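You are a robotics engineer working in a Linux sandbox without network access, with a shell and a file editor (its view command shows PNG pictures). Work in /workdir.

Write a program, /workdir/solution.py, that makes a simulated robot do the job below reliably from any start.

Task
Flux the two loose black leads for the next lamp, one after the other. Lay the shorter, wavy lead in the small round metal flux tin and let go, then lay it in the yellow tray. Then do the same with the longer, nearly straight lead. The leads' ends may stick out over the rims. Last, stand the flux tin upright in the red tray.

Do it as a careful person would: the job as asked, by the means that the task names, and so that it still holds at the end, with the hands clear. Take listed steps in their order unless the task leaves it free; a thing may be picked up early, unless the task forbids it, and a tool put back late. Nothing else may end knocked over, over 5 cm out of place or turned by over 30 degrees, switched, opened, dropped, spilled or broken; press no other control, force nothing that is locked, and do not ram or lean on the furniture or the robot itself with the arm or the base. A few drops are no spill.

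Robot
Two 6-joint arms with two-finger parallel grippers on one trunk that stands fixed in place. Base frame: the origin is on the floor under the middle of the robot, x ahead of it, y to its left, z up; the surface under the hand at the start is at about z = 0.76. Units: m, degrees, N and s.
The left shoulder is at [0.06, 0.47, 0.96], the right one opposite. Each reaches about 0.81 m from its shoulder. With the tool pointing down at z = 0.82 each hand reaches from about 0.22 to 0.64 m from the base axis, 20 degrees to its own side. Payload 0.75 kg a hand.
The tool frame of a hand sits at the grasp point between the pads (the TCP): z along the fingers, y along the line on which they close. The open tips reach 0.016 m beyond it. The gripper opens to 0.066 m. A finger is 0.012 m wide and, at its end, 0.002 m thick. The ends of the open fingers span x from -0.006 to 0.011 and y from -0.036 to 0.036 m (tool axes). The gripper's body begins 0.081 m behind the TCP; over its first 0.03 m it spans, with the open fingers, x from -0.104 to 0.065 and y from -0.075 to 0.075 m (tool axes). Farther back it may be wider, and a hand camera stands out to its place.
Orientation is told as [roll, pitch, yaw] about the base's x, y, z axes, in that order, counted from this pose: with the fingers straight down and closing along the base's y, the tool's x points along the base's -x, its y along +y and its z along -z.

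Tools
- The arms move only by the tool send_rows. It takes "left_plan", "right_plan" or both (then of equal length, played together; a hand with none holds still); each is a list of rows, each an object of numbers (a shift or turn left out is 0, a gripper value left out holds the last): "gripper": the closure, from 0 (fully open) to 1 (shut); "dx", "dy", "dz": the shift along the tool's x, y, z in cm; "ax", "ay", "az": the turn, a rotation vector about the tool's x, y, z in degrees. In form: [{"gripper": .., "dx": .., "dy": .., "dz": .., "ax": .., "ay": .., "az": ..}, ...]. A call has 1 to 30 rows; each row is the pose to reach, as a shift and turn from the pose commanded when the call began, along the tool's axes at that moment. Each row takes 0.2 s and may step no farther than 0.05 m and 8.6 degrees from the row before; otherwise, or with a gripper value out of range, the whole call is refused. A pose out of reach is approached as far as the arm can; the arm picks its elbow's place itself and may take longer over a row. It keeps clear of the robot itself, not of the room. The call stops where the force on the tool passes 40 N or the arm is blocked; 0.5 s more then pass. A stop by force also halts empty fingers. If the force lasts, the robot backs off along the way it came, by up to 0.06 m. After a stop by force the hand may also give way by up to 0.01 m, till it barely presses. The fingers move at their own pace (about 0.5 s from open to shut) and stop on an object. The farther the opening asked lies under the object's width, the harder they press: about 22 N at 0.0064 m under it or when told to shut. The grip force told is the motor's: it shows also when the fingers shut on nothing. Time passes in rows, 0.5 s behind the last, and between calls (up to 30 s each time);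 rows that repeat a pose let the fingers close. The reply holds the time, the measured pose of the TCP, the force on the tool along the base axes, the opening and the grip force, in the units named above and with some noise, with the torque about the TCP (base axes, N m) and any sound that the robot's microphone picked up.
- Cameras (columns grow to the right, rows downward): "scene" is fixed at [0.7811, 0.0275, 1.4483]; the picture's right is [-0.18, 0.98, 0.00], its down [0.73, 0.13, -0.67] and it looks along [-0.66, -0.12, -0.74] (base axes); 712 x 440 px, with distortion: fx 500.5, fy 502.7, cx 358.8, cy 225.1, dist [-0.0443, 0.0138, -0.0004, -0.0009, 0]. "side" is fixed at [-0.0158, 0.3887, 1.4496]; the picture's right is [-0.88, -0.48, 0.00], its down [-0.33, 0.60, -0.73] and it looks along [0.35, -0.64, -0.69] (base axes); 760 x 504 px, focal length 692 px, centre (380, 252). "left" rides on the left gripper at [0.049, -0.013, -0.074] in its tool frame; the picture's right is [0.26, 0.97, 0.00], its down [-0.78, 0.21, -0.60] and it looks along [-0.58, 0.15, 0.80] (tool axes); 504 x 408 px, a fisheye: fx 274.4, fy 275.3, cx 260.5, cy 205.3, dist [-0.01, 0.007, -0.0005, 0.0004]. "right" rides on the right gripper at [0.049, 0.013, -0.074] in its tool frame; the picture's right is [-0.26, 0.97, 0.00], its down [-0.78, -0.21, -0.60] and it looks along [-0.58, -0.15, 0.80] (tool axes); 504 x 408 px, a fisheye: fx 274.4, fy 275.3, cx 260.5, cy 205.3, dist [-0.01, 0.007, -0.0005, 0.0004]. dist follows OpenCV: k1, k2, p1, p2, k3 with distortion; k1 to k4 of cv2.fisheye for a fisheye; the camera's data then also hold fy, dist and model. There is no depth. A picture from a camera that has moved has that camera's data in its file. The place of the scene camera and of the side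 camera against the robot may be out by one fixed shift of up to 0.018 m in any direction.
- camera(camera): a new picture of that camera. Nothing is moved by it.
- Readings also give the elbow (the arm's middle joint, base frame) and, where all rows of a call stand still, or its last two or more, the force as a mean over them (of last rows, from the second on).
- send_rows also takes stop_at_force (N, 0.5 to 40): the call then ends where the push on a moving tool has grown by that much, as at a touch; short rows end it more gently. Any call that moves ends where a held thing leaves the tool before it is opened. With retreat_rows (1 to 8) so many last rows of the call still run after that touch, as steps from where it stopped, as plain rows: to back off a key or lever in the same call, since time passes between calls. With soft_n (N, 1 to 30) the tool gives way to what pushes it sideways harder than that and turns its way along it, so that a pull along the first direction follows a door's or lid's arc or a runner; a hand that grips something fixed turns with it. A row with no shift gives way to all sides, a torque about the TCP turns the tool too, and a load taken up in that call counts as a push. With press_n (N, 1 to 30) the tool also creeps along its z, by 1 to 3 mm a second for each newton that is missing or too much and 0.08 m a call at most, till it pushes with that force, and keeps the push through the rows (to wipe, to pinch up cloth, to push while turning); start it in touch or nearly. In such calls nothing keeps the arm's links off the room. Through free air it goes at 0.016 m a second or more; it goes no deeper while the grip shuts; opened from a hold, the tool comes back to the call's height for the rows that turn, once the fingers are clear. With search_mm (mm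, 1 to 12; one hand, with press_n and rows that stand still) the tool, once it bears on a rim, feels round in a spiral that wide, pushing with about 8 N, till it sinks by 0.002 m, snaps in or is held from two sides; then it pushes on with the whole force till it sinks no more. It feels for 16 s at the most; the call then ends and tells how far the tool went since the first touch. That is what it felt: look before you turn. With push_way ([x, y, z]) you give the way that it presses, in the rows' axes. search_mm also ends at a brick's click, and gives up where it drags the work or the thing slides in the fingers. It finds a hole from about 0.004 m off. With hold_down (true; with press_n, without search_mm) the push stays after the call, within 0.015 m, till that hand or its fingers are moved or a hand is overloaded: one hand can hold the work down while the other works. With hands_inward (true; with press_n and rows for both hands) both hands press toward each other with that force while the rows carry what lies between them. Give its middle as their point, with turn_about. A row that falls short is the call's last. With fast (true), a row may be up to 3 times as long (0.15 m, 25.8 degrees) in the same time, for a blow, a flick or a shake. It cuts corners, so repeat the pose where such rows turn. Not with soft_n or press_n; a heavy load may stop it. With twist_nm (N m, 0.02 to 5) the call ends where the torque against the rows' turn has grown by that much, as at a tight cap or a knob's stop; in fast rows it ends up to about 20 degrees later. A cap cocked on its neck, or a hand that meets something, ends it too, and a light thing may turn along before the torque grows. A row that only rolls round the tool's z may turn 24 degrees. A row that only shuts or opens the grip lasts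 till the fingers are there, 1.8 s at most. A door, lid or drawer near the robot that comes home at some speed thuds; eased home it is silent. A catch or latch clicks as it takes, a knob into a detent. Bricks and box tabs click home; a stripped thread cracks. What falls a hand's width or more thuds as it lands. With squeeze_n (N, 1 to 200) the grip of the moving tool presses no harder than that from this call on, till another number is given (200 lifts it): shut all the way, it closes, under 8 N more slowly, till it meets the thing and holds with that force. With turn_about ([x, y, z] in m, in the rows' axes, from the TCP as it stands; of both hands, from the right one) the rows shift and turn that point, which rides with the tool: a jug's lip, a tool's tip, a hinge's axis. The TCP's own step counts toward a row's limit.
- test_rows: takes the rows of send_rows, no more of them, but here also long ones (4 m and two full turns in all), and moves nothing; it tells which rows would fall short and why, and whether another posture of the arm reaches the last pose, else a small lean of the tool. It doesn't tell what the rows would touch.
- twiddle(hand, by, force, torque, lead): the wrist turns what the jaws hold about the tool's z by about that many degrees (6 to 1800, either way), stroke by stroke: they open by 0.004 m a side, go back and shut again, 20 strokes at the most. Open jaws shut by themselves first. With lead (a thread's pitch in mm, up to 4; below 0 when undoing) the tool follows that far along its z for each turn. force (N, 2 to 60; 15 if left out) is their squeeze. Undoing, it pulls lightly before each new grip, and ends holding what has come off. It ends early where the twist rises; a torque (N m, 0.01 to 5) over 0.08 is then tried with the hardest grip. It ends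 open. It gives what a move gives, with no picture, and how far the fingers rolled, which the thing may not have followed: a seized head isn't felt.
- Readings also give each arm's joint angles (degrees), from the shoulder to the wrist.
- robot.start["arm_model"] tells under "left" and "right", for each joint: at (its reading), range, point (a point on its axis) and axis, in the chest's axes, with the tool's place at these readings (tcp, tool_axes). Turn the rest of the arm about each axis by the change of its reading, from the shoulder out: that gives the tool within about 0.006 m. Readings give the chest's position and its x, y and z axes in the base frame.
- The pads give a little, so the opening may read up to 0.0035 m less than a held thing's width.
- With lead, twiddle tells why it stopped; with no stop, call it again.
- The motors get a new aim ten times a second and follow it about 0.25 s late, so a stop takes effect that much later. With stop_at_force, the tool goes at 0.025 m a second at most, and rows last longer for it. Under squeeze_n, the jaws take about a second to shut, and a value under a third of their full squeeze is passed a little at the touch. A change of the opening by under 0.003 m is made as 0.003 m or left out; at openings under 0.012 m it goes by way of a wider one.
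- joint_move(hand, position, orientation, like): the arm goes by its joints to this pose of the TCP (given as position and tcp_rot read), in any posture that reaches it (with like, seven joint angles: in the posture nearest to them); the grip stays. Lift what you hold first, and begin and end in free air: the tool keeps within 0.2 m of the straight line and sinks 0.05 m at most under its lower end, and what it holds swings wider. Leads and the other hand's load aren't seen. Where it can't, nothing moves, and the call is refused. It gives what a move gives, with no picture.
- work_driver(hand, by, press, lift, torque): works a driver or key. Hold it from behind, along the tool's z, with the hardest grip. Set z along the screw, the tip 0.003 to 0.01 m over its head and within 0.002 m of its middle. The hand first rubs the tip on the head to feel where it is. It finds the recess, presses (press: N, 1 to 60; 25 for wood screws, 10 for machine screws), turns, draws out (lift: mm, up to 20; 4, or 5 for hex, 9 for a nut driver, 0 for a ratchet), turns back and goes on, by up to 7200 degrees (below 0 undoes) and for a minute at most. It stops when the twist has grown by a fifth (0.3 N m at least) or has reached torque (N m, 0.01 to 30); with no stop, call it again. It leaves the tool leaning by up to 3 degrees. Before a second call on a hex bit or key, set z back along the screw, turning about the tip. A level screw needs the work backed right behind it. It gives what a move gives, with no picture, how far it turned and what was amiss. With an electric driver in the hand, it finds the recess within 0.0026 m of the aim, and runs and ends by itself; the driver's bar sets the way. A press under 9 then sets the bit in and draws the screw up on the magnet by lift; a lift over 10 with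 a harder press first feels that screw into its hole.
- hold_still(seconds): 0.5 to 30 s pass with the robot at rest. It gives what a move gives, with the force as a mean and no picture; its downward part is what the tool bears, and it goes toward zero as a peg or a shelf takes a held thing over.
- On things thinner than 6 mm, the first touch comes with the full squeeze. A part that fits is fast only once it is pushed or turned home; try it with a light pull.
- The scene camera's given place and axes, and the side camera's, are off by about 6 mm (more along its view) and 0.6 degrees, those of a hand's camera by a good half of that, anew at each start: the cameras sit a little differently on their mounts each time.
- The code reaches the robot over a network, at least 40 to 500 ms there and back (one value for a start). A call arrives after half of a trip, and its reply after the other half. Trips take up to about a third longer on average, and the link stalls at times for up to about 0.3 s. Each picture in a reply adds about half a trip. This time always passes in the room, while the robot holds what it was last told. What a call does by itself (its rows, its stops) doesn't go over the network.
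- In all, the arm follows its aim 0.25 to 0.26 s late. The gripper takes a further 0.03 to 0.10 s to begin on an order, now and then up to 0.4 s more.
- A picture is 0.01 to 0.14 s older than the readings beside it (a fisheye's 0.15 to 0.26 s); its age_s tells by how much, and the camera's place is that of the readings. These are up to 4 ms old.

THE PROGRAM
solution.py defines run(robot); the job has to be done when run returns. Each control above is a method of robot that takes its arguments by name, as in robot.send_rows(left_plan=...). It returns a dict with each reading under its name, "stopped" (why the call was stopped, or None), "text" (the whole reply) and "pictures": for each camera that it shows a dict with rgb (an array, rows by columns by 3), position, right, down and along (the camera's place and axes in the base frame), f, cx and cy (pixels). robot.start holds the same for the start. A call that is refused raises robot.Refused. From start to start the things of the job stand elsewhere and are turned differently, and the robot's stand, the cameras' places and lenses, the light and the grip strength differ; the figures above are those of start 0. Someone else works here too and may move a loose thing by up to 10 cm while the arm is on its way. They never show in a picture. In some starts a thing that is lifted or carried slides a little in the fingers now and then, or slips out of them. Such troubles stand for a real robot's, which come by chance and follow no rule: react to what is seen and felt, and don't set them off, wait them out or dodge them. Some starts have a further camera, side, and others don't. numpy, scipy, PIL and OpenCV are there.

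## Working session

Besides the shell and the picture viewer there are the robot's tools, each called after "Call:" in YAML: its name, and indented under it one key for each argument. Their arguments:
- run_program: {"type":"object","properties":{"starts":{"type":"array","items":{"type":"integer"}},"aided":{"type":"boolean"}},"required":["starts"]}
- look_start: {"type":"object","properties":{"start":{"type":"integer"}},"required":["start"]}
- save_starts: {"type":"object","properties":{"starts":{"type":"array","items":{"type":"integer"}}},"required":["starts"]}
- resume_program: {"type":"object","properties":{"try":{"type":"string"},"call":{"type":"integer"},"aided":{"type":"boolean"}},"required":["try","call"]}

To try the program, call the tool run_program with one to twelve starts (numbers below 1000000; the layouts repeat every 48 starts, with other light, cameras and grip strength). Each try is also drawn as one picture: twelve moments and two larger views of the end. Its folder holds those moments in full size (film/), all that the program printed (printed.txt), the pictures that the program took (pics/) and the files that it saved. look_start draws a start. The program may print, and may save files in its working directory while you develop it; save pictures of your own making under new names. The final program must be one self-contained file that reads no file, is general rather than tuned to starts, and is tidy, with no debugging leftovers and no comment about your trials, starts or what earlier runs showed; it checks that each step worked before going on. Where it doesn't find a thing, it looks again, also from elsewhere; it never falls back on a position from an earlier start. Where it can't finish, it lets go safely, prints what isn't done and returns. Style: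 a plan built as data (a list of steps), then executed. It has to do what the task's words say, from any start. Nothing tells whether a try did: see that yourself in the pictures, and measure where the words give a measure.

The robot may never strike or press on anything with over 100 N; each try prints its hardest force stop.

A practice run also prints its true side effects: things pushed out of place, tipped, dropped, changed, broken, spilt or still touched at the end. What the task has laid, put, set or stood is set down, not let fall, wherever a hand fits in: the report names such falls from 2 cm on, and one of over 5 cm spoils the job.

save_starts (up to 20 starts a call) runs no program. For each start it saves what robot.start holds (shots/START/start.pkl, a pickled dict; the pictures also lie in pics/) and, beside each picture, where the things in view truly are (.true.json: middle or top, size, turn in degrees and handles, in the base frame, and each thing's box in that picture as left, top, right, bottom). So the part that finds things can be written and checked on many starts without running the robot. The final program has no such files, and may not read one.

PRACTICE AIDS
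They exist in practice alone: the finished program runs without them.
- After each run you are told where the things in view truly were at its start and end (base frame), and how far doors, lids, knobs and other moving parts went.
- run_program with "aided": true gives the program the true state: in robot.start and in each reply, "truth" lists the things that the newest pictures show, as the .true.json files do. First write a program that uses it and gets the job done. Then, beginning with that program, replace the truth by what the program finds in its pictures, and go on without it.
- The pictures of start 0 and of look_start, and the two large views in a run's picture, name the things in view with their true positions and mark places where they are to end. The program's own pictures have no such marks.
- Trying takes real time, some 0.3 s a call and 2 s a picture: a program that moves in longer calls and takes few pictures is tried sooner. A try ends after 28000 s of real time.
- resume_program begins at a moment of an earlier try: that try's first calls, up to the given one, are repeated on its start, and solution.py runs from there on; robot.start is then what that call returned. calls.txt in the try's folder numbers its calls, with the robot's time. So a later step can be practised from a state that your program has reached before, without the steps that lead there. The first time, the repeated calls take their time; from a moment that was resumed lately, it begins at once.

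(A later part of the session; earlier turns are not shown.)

```bash
cd /workdir; cat src/a_head.py src/c_things.py
```

```text
"""Flux two leads in the tin, lay them in the yellow tray, and stand the tin in the red tray.

The job is a list of steps, each of which takes one thing to another. Things are found roughly in any
picture by their shape and colour, and measured exactly by the working hand's camera, close up, because
only that camera's place against the fingertips can be known well. Lengths are in m, angles in degrees.
"""
from dataclasses import dataclass
from functools import partial
from itertools import product

import cv2
import numpy as np
from scipy.interpolate import CubicSpline
from scipy.spatial.transform import Rotation

BENCH = 0.76
PLATE_EDGE, PLATE_TOP = 0.177, 0.835  # The robot's own base plate.
WORK_AREA = ((0.17, -0.48), (0.64, 0.32))
UP = np.array([0.0, 0.0, 1.0])
TOOL_DOWN = np.diag([-1.0, 1.0, -1.0])
IMPOSSIBLE = 1000.0


# ---------------------------------------------------------------- geometry

def turn(axis, degrees):
    """Rotation matrices about the coordinate axis 0, 1 or 2."""
    c, s = np.cos(np.radians(degrees)), np.sin(np.radians(degrees))
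    i, j = (axis + 1) % 3, (axis + 2) % 3
    matrix = np.zeros(c.shape + (3, 3))
    matrix[..., axis, axis] = 1
    matrix[..., i, i] = matrix[..., j, j] = c
    matrix[..., i, j], matrix[..., j, i] = -s, s
    return matrix


def spin(vector):
    """Rotation matrix of a rotation vector."""
    return Rotation.from_rotvec(vector, degrees=True).as_matrix()


def spin_of(matrix):
    return Rotation.from_matrix(matrix).as_rotvec(degrees=True)


def length(vector):
    return np.linalg.norm(vector, axis=-1)


def unit(vector):
    return vector / (length(vector)[..., None] + 1e-12)


def heading(vector):
    return np.degrees(np.arctan2(vector[..., 1], vector[..., 0]))


def wrap(degrees, period=360.0):
    return (degrees + period / 2) % period - period / 2


def ramp(value, low, high):
    """0 up to low, 1 from high on."""
    return np.clip((value - low) / (high - low), 0.0, 1.0)


def combinations(*choices):
    """Every combination of the choices, as one array for each of them."""
    return [grid.ravel() for grid in np.meshgrid(*choices, indexing="ij")]


@dataclass
class Pose:
    """A place and a rotation matrix, or a stack of them."""
    p: np.ndarray
    R: np.ndarray

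    def __getitem__(self, index):
        return Pose(self.p[index], self.R[index])

    def __matmul__(self, other):
        return Pose(self.p + self.R @ other.p, self.R @ other.R)

    def inverse(self):
        return Pose(-self.R.T @ self.p, self.R.T)

    def apply(self, points):
        return points @ self.R.swapaxes(-1, -2) + (self.p if self.p.ndim == 1 else self.p[:, None])

    def shifted(self, shift):
        return Pose(self.p + shift, self.R)

    def raised(self, height):
        return self.shifted(np.multiply.outer(height, UP))


class Failed(Exception):
    """An attempt went wrong, so that the step has to be tried again."""


class Lost(Failed):
    """A thing can't be found, so that trying again is of no use."""


# ---------------------------------------------------------------- the things, and how they are found

@dataclass
class Sighting:
    pose: Pose
    quality: float
    seen: float

    def worth(self):
        return self.quality + 0.5 * min(self.seen, 0.7)


def box_around(point, half):
    return point[:2] - half, point[:2] + half


def bench_edge(view, point):
    """The x at which the bench's wooden front edge is seen near a point."""
    plan = Plan(view, (point[:2] - [0.05, 0.04], point[:2] + [0.01, 0.04]), BENCH, 0.002, 0)
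    warmth = np.log((plan.rgb[..., 0] + 20) / (plan.rgb[..., 2] + 20))
    wood = plan.seen & (warmth > np.median(warmth) + 0.2)
    rows = np.flatnonzero(wood.sum(1) > 0.3 * plan.seen.sum(1) + 2)
    return plan.place((rows[0], 0))[0] if len(rows) else -np.inf


class Thing:
    """What is known of a thing."""

    def __init__(self, name):
        self.name = name
        self.pose = None  # Where it was last.
        self.misses = []  # Where on it pinches have failed.
        self.deeper = 0.0  # How much deeper than usual the next pinch has to reach.
        self.lifted = False  # Whether it was taken up, and has not been set down since.

    def note_miss(self, place, too_shallow):
        """Fingers that shut on nothing were too high; those that hold loosely have the thing too far up."""
        self.misses.append(place)
        self.deeper += 0.003 if too_shallow else -0.003
        if not -0.004 < self.deeper < 0.007:
            self.deeper = 0.0

    def note_lift(self):
        self.misses, self.deeper, self.lifted = [], 0.0, True


class Lead(Thing):
    """A stiff black lead: bare end, red cores, sheath, red cores, plug. Its x axis runs along it to the plug."""
    RADIUS = 0.0018
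    DIRECTIONS = 12
    GOOD = 0.74
    BITE, ROLLS, DROOP, STANDS = 0.0065, (0, -7, 7, -17, 17, -30, 30), 0.36, False
    STEREO = True

    def __init__(self, name, course_mm, balance_mm, resting_rolls):
        """course_mm: the middle line as it lies flat; its second point and the last but two end the sheath."""
        super().__init__(name)
        self.restings, self.edge = turn(0, np.array(resting_rolls)), -np.inf
        course = np.array(course_mm) / 1000
        knots = np.r_[0, np.cumsum(length(np.diff(course, axis=0)))]
        self.curve = CubicSpline(knots, course)
        self.sheath = np.arange(knots[1], knots[-3], 0.004)
        self.cores = np.array([[0.003, knots[1]], knots[-3:-1]])
        along = np.linspace(0, knots[-1], 90)
        self.body = self.curve(along)
        self.radii = np.where(along > knots[-2], 2 * self.RADIUS, self.RADIUS)
        self.beyond = np.vstack([self.curve(end) + np.outer([0.008, 0.012, 0.016], sign * self.curve(end, 1))
                                 for end, sign in ((0, -1), (knots[-1], 1))])
        self.balance = np.array(balance_mm) / 1000
        self.middle = along[length(self.body - self.balance).argmin()]
        self.halves = np.array([along < self.middle, along >= self.middle])
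        self.centre = self.balance / 2

    def at(self, pose, along):
        """Points and tangents, at distances along the lead."""
        return pose.apply(self.curve(along)), unit(self.curve(along, 1)) @ pose.R.T

    def anchors(self):
        """Where the lead can be pinched, its direction there, the way up, and a cost for the place.

        At the bench's edge it is taken where it lies farthest in, and drawn inward.
        """
        along = self.sheath[1:-1]
        points, tangents = self.at(self.pose, along)
        inward = points[:, 0] - self.edge
        cost = (((along - self.middle) / 0.02) ** 2 + length(self.curve(along, 2)) / 20
                + 24 * ramp(-inward, -0.014, 0.004))
        return points + np.outer(inward < 0.02, [0.002, 0, 0]), tangents, UP, cost

    def walls(self, points):
        """How far points lie beside the lead, and its height there, as for a container without an inside."""
        body = self.pose.apply(self.body[::3])
        distances = length(points[..., None, :2] - body[:, :2])
        top = body[distances.argmin(-1), 2] + 2 * self.RADIUS
        return distances.min(-1), top, top

    def layings(self, hold):
        """Ways to lay the held lead along the base's x axis: attitudes, shifts along it, and costs."""
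        hanging = TOOL_DOWN @ hold.R
        level = turn(1, np.degrees(np.arcsin(hanging[2, 0]))) @ turn(2, -heading(hanging[:, 0])) @ hanging
        slope, offset = np.array([(0, 0), (-9, 0), (9, 0), (-11, 0.012), (-11, 0.022), (11, -0.022), (11, -0.032)]).T
        index, roll = combinations(range(len(slope)), (0, -12, 12, -24, 24, -36, 36))
        return turn(1, slope[index]) @ turn(0, roll) @ level, offset[index], abs(slope[index]) / 11

    @staticmethod
    def darkness(line, flank):
        return (flank - line) / (flank + 25)

    @staticmethod
    def tints(rgb):
        """How red and how yellow colours are."""
        red, green, blue = np.moveaxis(rgb, -1, 0)
        return np.array([red - green, green - blue]) / (red + green + 30)

    @staticmethod
    def scales(view, point):
        """How far from the lead its flanks are taken, and how much of its contrast this camera keeps."""
        pixel = view.pixel_size(point)
        return max(0.0036, 2.4 * pixel), min(1.0, 0.0011 / pixel)

    def dark_profiles(self, view, points, tangents, offsets):
        """Directions across the lead; how much darker a line is than both flanks, and than one; what is in sight."""
        flank, sharpness = self.scales(view, points.mean(0))
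        across = view.across(points, tangents)
        colours, seen = zip(*(view.profiles(points, across, np.asarray(offsets) + s * flank) for s in (0, -1, 1)))
        line, *flanks = np.max(colours, -1)
        return across, *(self.darkness(line, side) / sharpness for side in np.sort(flanks, 0)), np.all(seen, 0)

    def red_profile(self, view, points, tangents):
        """How much redder than both flanks a line is, without being yellower, and what is in sight."""
        flank, sharpness = self.scales(view, points.mean(0))
        offsets = [-1.6 * flank, 1.6 * flank, -0.0026, -0.0013, 0.0, 0.0013, 0.0026]
        rgb, seen = view.profiles(points, view.across(points, tangents), offsets)
        tints = self.tints(rgb)
        redder, yellower = tints[..., 2:] - tints[..., :2].max(-1, keepdims=True)
        return (redder - np.maximum(yellower, 0)).max(1) / sharpness, seen.all(1)

    def measure(self, view, pose, reach):
        points, tangents = self.at(pose, self.sheath)
        offsets = np.linspace(-reach, reach, 25)
        across, dark, _, seen = self.dark_profiles(view, points, tangents, offsets)
        found, dark = best_offsets(dark * seen, offsets, reach)
        parts = [(points, across, found, ramp(dark, 0.06, 0.25))]
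        shifts = np.linspace(-2 * reach, 2 * reach, 25)
        for end, sign in ((self.cores[0, 1], -1), (self.cores[1, 0], 1)):
            point, tangent = self.at(pose, np.array([end]))
            (red, seen), (black, also) = (self.red_profile(view, point + np.outer(shifts + side, tangent), tangent)
                                          for side in (0.002 * sign, -0.002 * sign))
            reddening = (ramp(red, 0, 0.3) - ramp(black, 0, 0.3)) * seen * also
            found, rise = best_offsets(reddening[None], shifts, 2 * reach)
            onward = np.cross(unit(point - view.eye), view.across(point, tangent))
            parts.append((point, onward, found * (onward * tangent).sum(), 2 * ramp(rise, 0.15, 0.5)))
        return joined(parts)

    def judge(self, view, pose):
        """How well the picture shows the sheath, red cores at both its ends, and no more sheath beyond."""
        near = [-0.0007, 0.0, 0.0007]
        _, line, edge, seen = self.dark_profiles(view, *self.at(pose, self.sheath), near)
        seen = seen.all(1)
        sheath = np.maximum(ramp(line, 0.04, 0.22), 0.6 * ramp(edge, 0.2, 0.4)).max(1)
        quality = (sheath * seen).sum() / max(seen.sum(), 8)
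        for core in self.cores:
            red, shown = self.red_profile(view, *self.at(pose, np.linspace(core[0] - 0.002, core[1] + 0.002, 7)))
            missing = 1 - ramp(np.sort(red)[-3:].mean(), 0.03, 0.11) if shown.all() else 0.55
            quality -= 0.22 * missing * self.scales(view, pose.p)[1]
        beyond = pose.apply(self.beyond)
        _, line, _, shown = self.dark_profiles(view, beyond, np.repeat(beyond[[2, 5]] - beyond[[0, 3]], 3, 0), near)
        return quality - 0.15 * (ramp(line, 0.06, 0.25) * shown).max(1).mean(), seen.mean()

    def refine(self, views, pose, slack, reaches=(0.006, 0.005, 0.004, 0.003, 0.002, 0.002)):
        pose = fit_pose(pose, lambda at, reach: joined(self.measure(v, at, reach) for v in views), reaches, slack)
        poses = [fit_pose(pose, partial(self.measure, view), (0.002, 0.002), (0.002, 0.002, 0.0005, 0.3, 0.3, 0.5))
                 for view in views]
        quality, seen = np.array([self.judge(*pair) for pair in zip(views, poses)]).T
        return Sighting(poses[0], np.average(quality, weights=seen + 1e-6), seen.max())

    def guesses(self, view, box, height, attitudes):
        """The likeliest poses in the box, by matching the lead's shape to dark lines and red spots."""
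        plan = Plan(view, box, height, 0.0015, 0.12)
        flank, sharpness = self.scales(view, plan.middle)
        spread = np.ones((3, 3), np.uint8)
        seen = cv2.erode(plan.seen.astype(np.uint8), np.ones((7, 7), np.uint8)) > 0
        dark = [ramp(self.darkness(line, np.minimum(left, right)) / sharpness, 0.04, 0.3)
                for line, left, right in plan.lines(plan.rgb.max(-1), 1.2 * flank, self.DIRECTIONS)]
        dark = [cv2.dilate(np.where(seen, layer, 0.4).astype(np.float32), spread) for layer in dark]
        red = cv2.morphologyEx(self.tints(plan.rgb)[0], cv2.MORPH_TOPHAT, np.ones((7, 7), np.uint8))
        red = cv2.dilate((1.5 * ramp(red / sharpness, 0.03, 0.12) * seen).astype(np.float32), spread, iterations=2)
        along = np.r_[self.sheath[::2], self.cores.mean(1)]
        found = []
        for attitude in attitudes:
            matches = []
            for yaw in range(0, 360, 4):
                pose = Pose(plan.middle, turn(2, yaw) @ attitude)
                points, tangents = self.at(pose, along)
                flat = view.onto(points, height)
                tangents = view.onto(points + 0.001 * tangents, height) - flat
                layers = [dark[i] for i in direction_index(tangents[:-2], self.DIRECTIONS)] + [red, red]
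                score, index = peak(plan.total(layers, flat - plan.middle))
                matches.append((score, Pose(plan.place(index), pose.R)))
            found += [match for i, match in enumerate(matches)
                      if match[0] >= max(matches[i - 1][0], matches[(i + 1) % len(matches)][0])]
        return [pose for _, pose in sorted(found, key=lambda match: -match[0])]

    def find(self, view, box):
        """Looks for the lead resting on the bench."""
        guesses = self.guesses(view, box, BENCH + 0.003, self.restings)[:4 * len(self.restings)]
        return max((self.refine([view], guess, (0.02, 0.02, 0.001, 2, 2, 10)) for guess in guesses), key=Sighting.worth)

    def examine(self, views, containers):
        """Looks for the lead near its supposed place: flat on the bench, or in any attitude in or on a container."""
        box = box_around(self.pose.p, 0.06)
        flat = self.find(views[0], box)
        self.edge = bench_edge(views[0], flat.pose.p)
        if flat.worth() > 1.2 and self.room(flat.pose, containers) > 0.006:
            return flat
        attitudes = [turn(1, pitch) @ turn(0, roll) for pitch in (0, -18, 18) for roll in range(0, 360, 45)]
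        guesses = self.guesses(views[0], box, BENCH + 0.02, attitudes)[:24] + [flat.pose, self.pose]
        free = max((self.refine(views, guess, (0.02, 0.02, 0.01, 15, 15, 15)) for guess in guesses), key=Sighting.worth)
        if len(self.bearings(free.pose, containers)[0]):
            free.pose = self.settle(views[0], free.pose, containers)
            return free
        if flat.quality < self.GOOD:
            flat.quality -= 0.08  # On the open bench a lead shows plainly; a faint match is rather a seam or a shadow.
        return flat

    def settle(self, view, pose, containers):
        """Moves the lead along the camera's rays till it rests on what bears it."""
        return fit_pose(pose, lambda at, reach: joined([self.measure(view, at, reach), self.bearings(at, containers)]),
                        (0.006, 0.005, 0.004, 0.003, 0.002, 0.002), (0.02, 0.02, 0.02, 3, 3, 10))

    def room(self, pose, containers):
        """How far the lead keeps outside the containers."""
        return min((container.walls(pose.apply(self.body))[0].min() for container in containers), default=np.inf)

    def bearings(self, pose, containers):
        """Features to fit: where the lead rests on the floor or rim of the container that it reaches farthest into."""
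        points = pose.apply(self.body)
        underside = points[:, 2] - self.radii
        outside, level, floor = min((container.walls(points) for container in containers), key=lambda w: w[0].min())
        crossing = (outside.min() < -0.01) & (np.convolve(outside > 0.005, np.ones(13), "same") > 0)
        parts = self.halves & (abs(outside) < 0.0035) & (crossing | (underside > level - 0.016))
        if outside.max() < 0.005:
            level, parts = floor, [outside < 0.005]
        lowest = [np.where(part, underside, np.inf).argmin() for part in parts if part.any()]
        return points[lowest], np.tile(UP, (len(lowest), 1)), level - underside[lowest], np.full(len(lowest), 8.0)

    def follow(self, view):
        """Finds the lead again, very near its known place and at its known height."""
        across = unit(np.cross(UP, self.pose.R[:, 0]))
        return max((self.refine([view], self.pose.shifted(shift * across), (0.01, 0.01, 0.0005, 1, 1, 4),
                                (0.009, 0.007, 0.005, 0.004, 0.003, 0.002)) for shift in (0, -0.006, 0.006)),
                   key=Sighting.worth)

    def view_yaws(self):
        return heading(self.pose.R[:, 0]) + np.array([0, 180])

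    def lies_in(self, target):
        return target.walls(self.pose.apply(np.array([np.zeros(3), self.balance])))[0].max() < -0.007


class Container(Thing):
    """What the tin and the trays have in common."""
    STEREO = False

    def examine(self, views, containers):
        return self.find(views[0], box_around(self.pose.p, 0.06))

    def follow(self, view):
        return self.find(view, box_around(self.pose.p, 0.03))

    def view_yaws(self):
        return np.arange(0, 360, 15)

    def seeming_rise(self, view, point):
        """How much too high a hand's picture shows what lies at a point, as far as this container tells."""
        return 0.0


class Tin(Container):
    """The flux tin: a brown ring round a pale disc of flux. Its origin is the middle of its rim."""
    RADIUS, WALL, HEIGHT, DEPTH = 0.0316, 0.003, 0.023, 0.016
    FLUX_RADIUS, FLUX_DEPTH = 0.0264, 0.01
    GOOD, UPRIGHT = 0.75, np.cos(np.radians(14))
    BITE, ROLLS, DROOP, STANDS, ROOM = 0.011, (8,), 0.16, True, 0.003
    OUTWARD = turn(2, np.arange(48) * 7.5)[..., 0]
    ROUND = np.cross(UP, OUTWARD)

    def __init__(self, name):
        super().__init__(name)
        self.body = np.vstack([self.RADIUS * self.OUTWARD, self.RADIUS * self.OUTWARD - self.HEIGHT * UP])
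        self.radii, self.centre = np.zeros(len(self.body)), np.zeros(3)

    def anchors(self):
        """Where the wall can be pinched, its direction there, the way up along it, and no extra cost."""
        points = self.pose.apply((self.RADIUS - self.WALL / 2) * self.OUTWARD)
        return points, self.ROUND @ self.pose.R.T, self.pose.R[:, 2], 0.0

    def layings(self, hold):
        """Ways to stand the held tin with the hand toward the base's x axis: attitudes, shifts along it, and costs."""
        offset = np.array([0, -0.01, 0.01, -0.02, 0.02])
        return turn(2, np.full(5, -heading(hold.inverse().apply(FINGERTIP)))), offset, np.zeros(5)

    def walls(self, points):
        """How far points lie outside the wall, the height of its rim, and that of the floor inside it."""
        outside = length((points - self.pose.p)[..., :2]) - self.RADIUS + self.WALL / 2
        return outside, self.pose.p[2], self.pose.p[2] - self.DEPTH

    @staticmethod
    def paler(inside, outside):
        return np.log((inside.min(-1) + 20) / (outside.min(-1) + 20)) / 0.3

    @staticmethod
    def browner(inside, outside):
        """How much warmer than the bench, or less red than a tray, the first colour is."""
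        tints = [rgb / (rgb.sum(-1, keepdims=True) + 30) for rgb in (inside, outside)]
        red, green, blue = np.moveaxis(tints[0] - tints[1], -1, 0)
        return np.maximum(red - blue, (green - red) / 2) / 0.06

    def rings(self, view, pose):
        """The rim's outline and the outline of as much flux as is in sight, each with the contrast across it."""
        eye = pose.inverse().apply(view.eye)
        flux = self.FLUX_RADIUS * self.OUTWARD - self.FLUX_DEPTH * UP
        opening = self.RADIUS - self.WALL
        hidden = length(flux + (eye - flux) * self.FLUX_DEPTH / (eye[2] + self.FLUX_DEPTH)) > opening
        flux[hidden] = opening * self.OUTWARD[hidden]
        return (pose.apply(self.RADIUS * self.OUTWARD), self.browner), (pose.apply(flux), self.paler)

    def edges(self, view, pose, offsets, half):
        """For both rings: points, inward directions, contrasts at offsets along these, and what is in sight."""
        half = max(half, view.pixel_size(pose.p))
        for points, contrast in self.rings(view, pose):
            inward = view.across(points, self.ROUND @ pose.R.T)
            (inside, seen), (outside, also) = (view.profiles(points, inward, offsets + s * half) for s in (1, -1))
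            yield points, inward, contrast(inside, outside) * seen * also, (seen & also).all(1)

    def measure(self, view, pose, reach):
        offsets = np.linspace(-reach, reach, 25)
        parts = []
        for weight, (points, inward, contrast, _) in zip((1.0, 0.6), self.edges(view, pose, offsets, 0.0008)):
            found, contrast = best_offsets(contrast / np.maximum(contrast.max(1, keepdims=True), 1), offsets, reach)
            parts.append((points, inward, found, weight * ramp(contrast, 0.15, 0.8)))
        return joined(parts)

    def judge(self, view, pose):
        """How well the picture shows both rings, and cream-coloured flux within them."""
        (_, _, rim, seen), (edge, _, flux, also) = self.edges(view, pose, np.array([-0.0005, 0.0005]), 0.0016)
        quality = sum(weight * (ramp(contrast.max(1), 0.2, 0.7) * shown).sum() / max(shown.sum(), 12)
                      for weight, contrast, shown in ((0.6, rim, seen), (0.4, flux, also)))
        rgb, shown = view.colours(edge.mean(0) + (edge - edge.mean(0)) * np.array([0.2, 0.5, 0.8])[:, None, None])
        if shown.sum() < 20:
            return 0.0, seen.mean()
        rgb = np.median(rgb[shown], 0)
        return quality - 0.5 * ramp(np.ptp(rgb) / (rgb.max() + 1), 0.4, 0.55), seen.mean()

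    def refine(self, view, pose, slack):
        pose = fit_pose(pose, partial(self.measure, view), (0.008, 0.006, 0.004, 0.003, 0.002, 0.0015, 0.001), slack)
        return Sighting(pose, *self.judge(view, pose))

    def guesses(self, view, box):
        """The places in the box that look most like the middle of the two rings."""
        plan = Plan(view, box, BENCH + self.HEIGHT, 0.0015, 0.04)
        rgb = cv2.blur(plan.rgb, (3, 3))
        scores = np.zeros(plan.size, np.float32)
        for way in self.OUTWARD[::3, :2] / plan.cell:
            for contrast, *radii in ((self.paler, 0.014, 0.029), (self.browner, 0.027, 0.037)):
                inside, outside = (np.round(radius * way).astype(int) for radius in radii)
                scores += np.where(plan.inner(plan.seen, inside) & plan.inner(plan.seen, outside),
                                   ramp(contrast(plan.inner(rgb, inside), plan.inner(rgb, outside)), 0.1, 1.0), 0.4)
        scores = cv2.GaussianBlur(scores, (0, 0), 1.5)
        for _ in range(8):
            _, index = peak(scores)
            cv2.circle(scores, (int(index[1]), int(index[0])), 6, 0, -1)
            yield plan.place(index)

    def find(self, view, box):
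        """Looks for the tin standing upright; it may seem higher or lower, since a hand's pose is read roughly."""
        slack = (0.02, 0.02, 0.003 if view.fisheye else 0.0003, 0.3, 0.3, 0.01)
        sighting = max((self.refine(view, Pose(place, np.eye(3)), slack) for place in self.guesses(view, box)),
                       key=Sighting.worth)
        sighting.pose.p[2] = BENCH + self.HEIGHT
        return sighting

    def seeming_rise(self, view, point):
        sighting = self.find(view, box_around(self.pose.p, 0.04))
        if sighting.quality < self.GOOD or sighting.seen < 0.6 or length((point - sighting.pose.p)[:2]) > 0.05:
            return 0.0
        for _ in range(2):
            sighting = self.refine(view, sighting.pose, (0.02, 0.02, 0.02, 0.3, 0.3, 0.01))
        return np.clip(sighting.pose.p[2] - BENCH - self.HEIGHT, -0.009, 0.009)

    def examine(self, views, containers):
        """Looks for the tin near its supposed place: upright, or else leaning on something."""
        upright = super().examine(views, containers)
        leans = [np.eye(3)] + [spin(25 * axis) for axis in self.OUTWARD[::8]]
        place = views[0].onto(upright.pose.p, BENCH + self.HEIGHT + 0.012)
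        free = max((self.refine(views[0], Pose(place, lean), (0.02, 0.02, 0.02, 20, 20, 0.01)) for lean in leans),
                   key=Sighting.worth)
        return free if free.pose.R[2, 2] < self.UPRIGHT and free.quality > upright.quality + 0.05 else upright

    def follow(self, view):
        if self.pose.R[2, 2] > self.UPRIGHT:
            return super().follow(view)
        return self.refine(view, self.pose, (0.01, 0.01, 0.0005, 1, 1, 0.01))

    def lies_in(self, target):
        return self.pose.R[2, 2] > self.UPRIGHT and target.walls(self.pose.apply(self.body))[0].max() < 0.002


class Tray(Container):
    """A coloured tray. Its origin is the middle of its rim, and its x axis runs along its long side."""
    HALF, HEIGHT, DEPTH = np.array([0.07, 0.05]), 0.028, 0.025
    GOOD = 0.6
    ROOM = 0.025

    def __init__(self, name, hue):
        super().__init__(name)
        self.hue = hue

    def walls(self, points):
        """How far points lie outside the wall, the height of its rim, and that of the floor inside it."""
        over = abs(((points - self.pose.p) @ self.pose.R)[..., :2]) - (self.HALF - 0.002)
        return length(np.maximum(over, 0)) + np.minimum(over.max(-1), 0), self.pose.p[2], self.pose.p[2] - self.DEPTH

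    def outline(self, view, pose):
        """The tray's corners, as seen on the plane of its rim, from its middle."""
        corners = np.array(list(product((-1, 1), (-1, 1))))
        rim = np.c_[corners * self.HALF, np.zeros(4)]
        foot = np.c_[corners * (self.HALF - 0.005), np.full(4, -self.HEIGHT)]
        return (view.onto(pose.apply(np.vstack([rim, foot])), pose.p[2]) - pose.p)[:, :2]

    def match(self, view, box, height, cell, yaws):
        """The pose at which the tray's outline covers most of its colour, with its rim at that height."""
        plan = Plan(view, box, height, cell, 0.13)
        hue, saturation, value = cv2.split(cv2.cvtColor(plan.rgb / 255, cv2.COLOR_RGB2HSV))
        coloured = (abs(wrap(hue - self.hue)) < 18) & (saturation > 0.27) & (value > 0.15)
        votes = (np.where(coloured, 1.0, np.where(value < 0.25, -0.3, -1.0)) * plan.seen).astype(np.float32)
        x, y = np.indices(plan.size)
        best = (-np.inf,)
        for yaw in yaws:
            corners = self.outline(view, Pose(plan.middle, turn(2, yaw))) / cell + plan.margin
            shape = np.zeros((2 * plan.margin + 1,) * 2, np.float32)
            cv2.fillConvexPoly(shape, cv2.convexHull((16 * corners[:, ::-1]).round().astype(np.int32)), 1.0, shift=4)
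            scores = cv2.matchTemplate(votes, shape, cv2.TM_CCORR)[:plan.size[0], :plan.size[1]] / shape.sum()
            if self.pose is not None:
                away = np.hypot(plan.low[0] + cell * x - self.pose.p[0], plan.low[1] + cell * y - self.pose.p[1])
                scores -= 0.5 * np.minimum(away, 0.04) + 0.0005 * abs(wrap(yaw - heading(self.pose.R[:, 0]), 180))
            score, index = peak(scores)
            if score > best[0]:
                best = score, index, yaw, shape
        _, (i, j), yaw, shape = best
        seen, coloured = (layer[i:i + len(shape), j:j + len(shape)] for layer in (plan.seen, coloured & plan.seen))
        around = (cv2.dilate(shape, np.ones((3, 3)), iterations=int(0.012 / cell)) - shape) * seen
        quality = (coloured * shape).sum() / ((seen * shape).sum() + 1) - (coloured * around).sum() / (around.sum() + 1)
        return Sighting(Pose(plan.place((i, j)), turn(2, yaw)), quality, (seen * shape).sum() / shape.sum())

    def find(self, view, box):
        """Looks for the tray on the bench; it may seem higher or lower, since a hand's height is read roughly."""
        rim = BENCH + self.HEIGHT
        rough = self.match(view, box, rim, 0.003, range(0, 180, 6)).pose
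        yaws = heading(rough.R[:, 0]) + np.arange(-20, 21, 2)
        sighting = max((self.match(view, box_around(rough.p, 0.03), rim + off, 0.0015, yaws)
                        for off in ((-0.01, -0.005, 0, 0.005, 0.01) if view.fisheye else (0,))),
                       key=lambda sighting: sighting.quality - 3 * abs(sighting.pose.p[2] - rim))
        sighting.pose.p[2] = rim
        return sighting


class FarCorners:
    """The bench's corners beyond the work, where tall equipment may stand."""
    X, Y, TOP = 0.425, 0.405, 0.915

    @classmethod
    def walls(cls, points):
        return np.maximum(cls.X - points[..., 0], cls.Y - abs(points[..., 1])), cls.TOP, cls.TOP


@dataclass
class FreeSpot:
    """A place on the bench to put a thing down for a while."""
    pose: Pose
    ROOM = 0.02
```

```bash
cd /workdir; cat src/d_arm.py src/e_choose.py; cat dev/t48.py; cat dev/build.sh
```

```text
# ---------------------------------------------------------------- the arms

class Arm:
    """One arm. Its soft joints sag and stop short of their aim, and every move makes up for that."""
    LINKS = (0.3059, 0.3, 0.2)
    LONGEST_REACH, LOWEST_SHOULDER = 0.574, 68.0
    JOINT_LIMITS = np.array([170.0, 100.0, 170.0, 100.0, 120.0, 170.0])
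    PLAY = np.array([0.13, 1.1, 0.42, 0.1, 0.25, 0.22])
    OPEN, STIFFNESS = 0.066, 3000.0
    ROW = ("dx", "dy", "dz", "ax", "ay", "az")

    def __init__(self, robot, side):
        self.robot, self.side = robot, side
        outward = 1 if side == "left" else -1
        self.shoulder = np.array([0.06, 0.47 * outward, 0.96])
        self.parking = Pose(np.array([0.3, 0.35 * outward, 1.0]), TOOL_DOWN)
        self.read(robot.start)
        self.command, self.free_push = self.pose, 0.0
        self.lag = {1: -self.PLAY.copy(), -1: self.PLAY.copy()}
        self.eye_shift, self.clarity = np.zeros(3), 0.0

    def read(self, reply):
        attitude = Rotation.from_euler("xyz", reply[f"{self.side}_tcp_rot"], degrees=True).as_matrix()
        self.pose = Pose(np.array(reply[f"{self.side}_position"]), attitude @ TOOL_DOWN)
        self.push = reply[f"{self.side}_wrist_force"][2]
        self.width = reply[f"{self.side}_width"]

    def view_of(self, picture):
        """A picture of the hand's camera, placed as the clearest sight of the open fingers so far tells."""
        if self.clarity < 0.9 and self.width > self.OPEN - 0.003:
            shift, clarity = camera_shift(picture, self.pose, self.width)
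            if clarity > max(0.5, self.clarity + 0.05):
                self.eye_shift, self.clarity = shift, clarity
        view = View(picture)
        view.eye += self.pose.R @ self.eye_shift
        for side in (-1, 1):
            view.hide(self.pose.apply(on_finger(np.vstack([FINGER_OUTLINE, FINGER_CORNERS]), side, self.width)))
        return view

    def look(self):
        return self.view_of(self.robot.camera(camera=self.side)["pictures"][self.side])

    def wrist(self, pose):
        """The wrist's heading, distance and height from the shoulder."""
        wrist = pose.p - self.LINKS[2] * pose.R[..., 2] - self.shoulder
        return heading(wrist), length(wrist[..., :2]), wrist[..., 2]

    def joints(self, pose):
        upper, fore, _ = self.LINKS
        swing, out, up = self.wrist(pose)
        elbow = np.arccos(np.clip((out ** 2 + up ** 2 - upper ** 2 - fore ** 2) / (2 * upper * fore), -1, 1))
        lift = np.arctan2(out, up) - np.arctan2(fore * np.sin(elbow), upper + fore * np.cos(elbow))
        m = (turn(2, swing) @ turn(1, np.degrees(lift + elbow))).swapaxes(-1, -2) @ pose.R
        return np.stack([swing, *np.degrees([lift, elbow, np.arctan2(m[..., 1, 2], m[..., 0, 2]),
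                                             np.arccos(np.clip(m[..., 2, 2], -1, 1)),
                                             np.arctan2(m[..., 2, 1], -m[..., 2, 0])])], -1)

    def forward(self, q):
        upper = turn(2, q[0]) @ turn(1, q[1])
        fore = upper @ turn(1, q[2])
        hand = fore @ turn(2, q[3]) @ turn(1, q[4]) @ turn(2, q[5])
        return Pose(self.shoulder + np.dot(self.LINKS, [upper[:, 2], fore[:, 2], hand[:, 2]]), hand)

    def spare_reach(self, pose):
        upper, fore, _ = self.LINKS
        _, out, up = self.wrist(pose)
        elbow = upper * turn(1, self.LOWEST_SHOULDER)[:, 2]
        farthest = np.minimum(elbow[0] + np.sqrt(fore ** 2 - np.clip(up - elbow[2], -fore, 0) ** 2),
                              np.sqrt(np.maximum(self.LONGEST_REACH ** 2 - up ** 2, 0)))
        return farthest - out

    def within_reach(self, pose):
        return pose.shifted(min(self.spare_reach(pose), 0) * turn(2, self.wrist(pose)[0])[:, 0])

    def strain(self, poses):
        """The cost of poses: for leaning, for nearing the arm's limits and for turning the hand to get there."""
        q, spare = self.joints(poses), self.spare_reach(poses)
        lean = np.degrees(np.arccos(np.clip(-poses.R[..., 2, 2], -1, 1)))
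        beyond = (spare < 0) | (abs(q) > self.JOINT_LIMITS).any(-1) | (q[..., 4] < 15) | (lean > 46)
        return (IMPOSSIBLE * beyond + (lean / 15) ** 2 + 6 * ramp(-spare, -0.03, 0) ** 2
                + 3 * ramp(abs(q[..., 5]), 145, 170) + abs(q[..., 5] - self.joints(self.pose)[5]) / 120)

    def sag(self, pose):
        return np.array([0, max(0, 4 * (self.wrist(pose)[1] - 0.34)), 0, 0, 0, 0])

    def send(self, aims, opening=None):
        legs = zip((self.command, *aims), aims)
        poses = [pose for start, aim in legs for pose in self.way(start, aim, 1.65) or [aim]]
        for first in range(0, len(poses), 30):
            rows = []
            for pose in poses[first:first + 30]:
                step = self.command.inverse() @ pose
                rows.append(dict(zip(self.ROW, np.r_[100 * step.p, spin_of(step.R)].tolist())))
                if opening is not None:
                    rows[-1]["gripper"] = 1 - opening / self.OPEN
            reply = self.robot.send_rows(**{f"{self.side}_plan": rows})
            self.read(reply)
            self.command = self.pose if reply["stopped"] else pose
            if reply["stopped"]:
                raise Failed(f"the {self.side} arm was stopped: {reply['stopped']}")

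    def way(self, start, goal, stride=1.0):
        """Poses on the straight line to a goal; the hand turns the way round that its wrist allows."""
        change = self.joints(goal) - self.joints(start)
        twist = change[0] - change[5]
        twist += wrap(heading(goal.R[:, 1]) - heading(start.R[:, 1]) - twist)
        tilt = spin_of(turn(2, -twist) @ goal.R @ start.R.T)
        count = int(np.ceil(max(length(goal.p - start.p) / 0.02, np.hypot(twist, length(tilt)) / 5) / stride - 1e-6))
        return [Pose(start.p + part * (goal.p - start.p), turn(2, part * twist) @ spin(part * tilt) @ start.R)
                for part in np.arange(1, count + 1) / max(count, 1)]

    def follow(self, way, opening=None):
        """Goes through the poses, each joint's aim leading it by its lag, and learns these lags."""
        first = q = self.joints(self.pose)
        lead, direction, aims = wrap(self.joints(self.command) - q), np.zeros(6), []
        for pose in map(self.within_reach, way or [self.pose]):
            change = wrap(self.joints(pose) - q)
            q = q + change
            direction = np.where(abs(change) > 0.02, np.sign(change), direction)
            lead = np.where(direction == 0, lead, -self.sag(pose) - np.where(direction > 0, self.lag[1], self.lag[-1]))
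            aims.append(self.forward(q + lead))
        self.send(aims + 2 * aims[-1:], opening)
        error = np.clip(wrap(self.joints(self.pose) - q), -0.6, 0.6) * (direction * (q - first) > 0.1)
        for sign in (1, -1):
            self.lag[sign] += error * np.where(direction == sign, 0.6, 0.3)

    def route(self, goals, stride=1.0):
        return [pose for start, goal in zip((self.pose, *goals), goals) for pose in self.way(start, goal, stride)]

    def move(self, *goals, opening=None):
        self.follow(self.route(goals), opening)

    def grip(self, opening):
        self.send([self.command] * 4, opening)

    def sink(self, depth):
        """Goes on downward in small steps, and tells whether a touch ended that early; it then stops pressing."""
        end, self.free_push, held_back, touched = self.pose.p[2] - depth, abs(self.push), 0.0, False
        while not touched and self.pose.p[2] > end + 0.0007:
            before = self.pose.p[2]
            step = min(0.002, before - end + 0.0003)
            self.send([self.command.raised(-step)] * 2)
            held_back = max(0.0, held_back + step - (before - self.pose.p[2]) - 0.0003)
            touched = self.push > self.free_push + (3.5 if held_back > 0.002 else 5.5) or held_back > 0.007
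            if held_back < 0.001 and not touched:
                self.free_push += 0.5 * (abs(self.push) - self.free_push)
        if touched or held_back > 0.002:
            self.send([self.command.raised(held_back)] * 2)
            self.ease()
        return touched

    def ease(self):
        """Backs off till the push that is read is hardly more than the joints' friction gave in free air."""
        for _ in range(5):
            if self.push > self.free_push + 2:
                self.send([self.command.raised((self.push - self.free_push) / self.STIFFNESS)] * 2)

    def park(self):
        if length(self.pose.p - self.parking.p) > 0.03:
            self.move(self.parking, opening=self.OPEN)


# ---------------------------------------------------------------- choosing where the hand goes

HAND_BODY = np.array([[-0.104, -0.035, -0.081], [-0.104, 0.035, -0.081], [0.065, -0.03, -0.074], [0.065, 0.03, -0.074],
                      [-0.04, -0.075, -0.081], [-0.04, 0.075, -0.081], [0.02, -0.075, -0.081], [0.02, 0.075, -0.081]])
FINGER = np.vstack([FINGERTIP * [1, 0, 1], FINGERTIP + [0, 0.002, 0]] + [
    FINGERTIP + [x, min(0.002 + 0.5 * up, 0.03), -up]
    for up in (0.004, 0.009, 0.015, 0.022, 0.03, 0.04, 0.056, 0.072)
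    for x in np.linspace(-0.005 - 0.38 * up, 0.005 + 0.17 * up, 3)])
AJAR, NARROW, WIDE = 0.01, 0.014, 0.022
NEAR, FAR = 0.003, 0.008
SIDESTEP = 0.022


def fingers(*openings, part=FINGER):
    return np.vstack([on_finger(part, side, opening) for opening in openings for side in (-1, 1)])


def rise_needed(points, obstacles, margin, radii=0.0):
    """How far sets of points have to rise to clear the fixed things and the obstacles."""
    top = np.where(points[..., 0] < PLATE_EDGE + margin, PLATE_TOP, BENCH)
    for obstacle in (FarCorners, *obstacles):
        outside, rim, floor = obstacle.walls(points)
        top = np.maximum(top, np.where(outside > margin, BENCH, np.where(outside > -margin, rim, floor)))
    return (top + radii - points[..., 2]).max(-1)


def wall_distance(points, obstacles):
    """How near sets of points come to the obstacles' walls, from the side or from above."""
    walls = (obstacle.walls(points) for obstacle in (FarCorners, *obstacles))
    return np.min([np.hypot(outside, np.maximum(points[..., 2] - rim, 0)) for outside, rim, _ in walls], (0, -1))


def pose_cost(arm, poses):
    """The arm's strain, and a cost for bringing the hand's body low, above all where tall equipment may stand."""
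    x, y, z = np.moveaxis(poses.apply(HAND_BODY), -1, 0)
    room = (z - np.where(x < PLATE_EDGE + 0.02, PLATE_TOP, BENCH + 0.035)).min(-1)
    astray = np.maximum(ramp(x, 0.55, 0.62) * ramp(-z, -0.88, -0.82), ramp(abs(y), 0.36, 0.43) * ramp(-z, -0.94, -0.9))
    return arm.strain(poses) + IMPOSSIBLE * (room < 0.008) + 5 * ramp(-room, -0.025, -0.008) + 12 * astray.max(-1)


@dataclass
class Choice:
    cost: float
    arm: Arm = None
    tool: Pose = None
    opening: float = 0.0
    grounded: bool = False


def best_viewpoint(arm, point, yaws, height):
    """A pose from which the hand's camera sees all round a point, with the fingers at that height over it."""
    yaw, lean = combinations(yaws, (0, 10, 20, 30, 40))
    outward = turn(2, heading(point - arm.shoulder))
    attitudes = outward @ turn(1, -lean) @ outward.T @ turn(2, yaw) @ TOOL_DOWN
    poses = Pose(point - attitudes @ (FINGERTIP + [-0.025, 0, height]), attitudes)
    outline = np.vstack([fingers(Arm.OPEN + 2 * SIDESTEP), HAND_BODY])
    rise = np.maximum(rise_needed(poses.apply(outline), [], 0.02) + 0.015, 0)
    poses = poses.raised(rise)
    cost = pose_cost(arm, poses) + 50 * rise
    return Choice(cost.min(), arm, poses[cost.argmin()])


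def possible_grips(arm, thing, obstacles, leads):
    """For each way of leaning the hand, the best place to pinch the thing, with the fingertips clear of rims."""
    anchors, tangents, up, anchor_cost = thing.anchors()
    anchor_cost += sum(3 * (length(anchors - thing.pose.apply(miss)) < 0.01) for miss in thing.misses)
    anchor_cost += sum(12 * ramp(-lead.walls(anchors)[0], -0.02, -0.01) for lead in leads)
    bite = thing.BITE + thing.deeper
    sideways = unit(np.cross(up, tangents))
    frames = np.stack([np.cross(sideways, up), sideways, np.broadcast_to(up, sideways.shape)], -1)
    choices = []
    for pitch, roll, flip in product(range(-30, 31, 10), thing.ROLLS, (1, -1)):
        z = -(frames @ turn(0, roll) @ turn(1, pitch))[..., 2]
        y = flip * unit(np.cross(z, tangents))
        attitudes = np.stack([np.cross(y, z), y, z], -1)
        deepest = Pose(anchors + bite * z - attitudes @ FINGERTIP, attitudes)
        options = []
        for opening, opening_cost in ((WIDE, 0), (NARROW, 3)):
            closing = opening, opening / 2, 0.0
            points = deepest.apply(fingers(*closing))
            floor, near, far = (rise_needed(points, obstacles, margin) for margin in (0.0, NEAR, FAR))
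            poses = deepest.raised(np.clip(near, 0, bite))
            to_wall = wall_distance(poses.apply(fingers(*closing, part=FINGER[:5])), obstacles)
            cost = (pose_cost(arm, poses) + anchor_cost + opening_cost + 8 * (z * tangents).sum(-1) ** 2
                    + 12 * ramp(-to_wall, -FAR, -0.002) ** 2
                    + 6 * (ramp(near, 0, bite) - ramp(floor, 0, bite)) + 5 * ramp(far - bite, -0.0012, 0.001)
                    + 30 * ramp(near - bite, -0.0012, 0.001) + 1000 * np.maximum(near - bite, 0))
            best = cost.argmin()
            options.append(Choice(cost[best], arm, poses[best], opening, floor[best] > -0.002))
        choices.append(min(options, key=lambda choice: choice.cost))
    return choices


def best_release(arm, thing, hold, target, obstacles):
    """Where to open the hand, so that the held thing lies as deep and as centrally in the target as it can."""
    attitudes, offsets, cost = thing.layings(hold)
    index, yaw = combinations(range(len(cost)), range(0, 360, 10))
    attitudes, offsets = turn(2, yaw) @ attitudes[index], offsets[index]
    lying = Pose(target.pose.p + offsets[:, None] * turn(2, yaw)[..., 0] - attitudes @ thing.centre, attitudes)
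    cost = cost[index] + (offsets / target.ROOM) ** 2
    keep = arm.strain((lying @ hold.inverse()).raised(0.02)) + cost < IMPOSSIBLE
    if not keep.any():
        return Choice(IMPOSSIBLE)
    lying, cost = lying[keep], cost[keep]
    tools = lying @ hold.inverse()
    body, tips = lying.apply(thing.body[::2]), tools.apply(fingers(NARROW))
    near, far = (np.maximum(rise_needed(body, obstacles, margin, thing.radii[::2]),
                            rise_needed(tips, obstacles, margin, NEAR)) for margin in (NEAR, FAR))
    others = [obstacle for obstacle in obstacles if obstacle is not target]
    crowded = rise_needed(body * [1, 1, 0], others, 0.015) > BENCH
    tools, (nearest, _, lowest) = tools.raised(near), body.min(1).T
    perched = 5 * ramp(near, -0.008, -0.002) + 2.5 * ramp(lowest + near - BENCH, 0.011, 0.017)
    cost += pose_cost(arm, tools) + 150 * (near + far + 0.1) + perched + 2 * crowded + 6 * ramp(-nearest, -0.25, -0.2)
    best = cost.argmin()
    tool = tools[best]
    roomy = rise_needed(tool.apply(fingers(WIDE)), obstacles, FAR) < 0
    return Choice(cost[best], arm, tool, WIDE if roomy else NARROW, thing.STANDS)


def best_grip(arms, thing, target, obstacles, leads):
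    """The grip that is best for both taking the thing, clear of other leads, and laying it in the target."""
    best = Choice(IMPOSSIBLE)
    grips = [grip for arm in arms for grip in possible_grips(arm, thing, obstacles, leads)]
    for grip in sorted(grips, key=lambda choice: choice.cost):
        if grip.cost + 8 > best.cost:
            break
        grip.cost += best_release(grip.arm, thing, grip.tool.inverse() @ thing.pose, target, obstacles).cost
        best = min(best, grip, key=lambda choice: choice.cost)
    return best
from held import *
T=things(); rows=[]
for pat in ('01[7-9]*','02[0-4]*'):
  for h in held(pat):
    th=T[TRUENAME[h['thing']]]; tool=h['tool']; pred=tool@h['hold']; t=h['truth']
    if t is None or t['centre'][2]<0.79: continue
    B=turn(2,14.5 if 'straight' in h['thing'] else 3.7); size=np.array(t['size'])
    loc=th.body@B; c=B@((loc.max(0)+loc.min(0))/2)
    ext=t['foot_top_z'][1]-t['foot_top_z'][0]
    ds=np.arange(-60,60.1,0.5); Rs=spin(ds[:,None]*tool.R[:,1])@pred.R
    e=abs((Rs@B)[:,2])@size
    d=ds[(abs(e-ext)+abs(ds)*0.00015).argmin()]; R=spin(d*tool.R[:,1])@pred.R
    low=t['centre'][2]+(((th.body-c)@R.T)[:,2]-th.radii).min()
    com=t['centre'][2]+((th.balance-c)@R.T)[2]
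    off=tool.inverse().apply(pred.apply(th.balance))-FINGERTIP
    rows.append((h['thing'],h['target'],abs(off[0])*1000,d,low*1000,(pred.apply(th.body)[:,2]-th.radii).min()*1000,com*1000,pred.apply(th.balance)[2]*1000,h['tag']))
pickle.dump(rows,open('/tmp/rows48.pkl','wb'))
for name in ('wavy lead','straight lead'):
  for target in ('flux tin','yellow tray'):
    R=[r for r in rows if r[0]==name and r[1]==target]; A=np.array([r[2:8] for r in R])
    P=lambda x:np.percentile(x,[0,5,25,50,75,95,100]).round(0)
    print(name,target,len(R)); print('   offset',P(A[:,0]),'|pitch|',P(abs(A[:,1]))); print('   low true',P(A[:,2]),'true-pred',P(A[:,2]-A[:,3])); print('   com true',P(A[:,4]),'true-pred',P(A[:,4]-A[:,5]))
    for r in sorted(R,key=lambda r:r[4]-r[5])[:5]: print('      ',r[8],np.round(r[2:8]))
#!/bin/sh
cd /workdir
if [ "$1" = final ]; then cat src/[a-y]_*.py > solution.py; else cat src/[a-z]_*.py > solution.py; fi
python -m py_compile solution.py && wc -l solution.py
```

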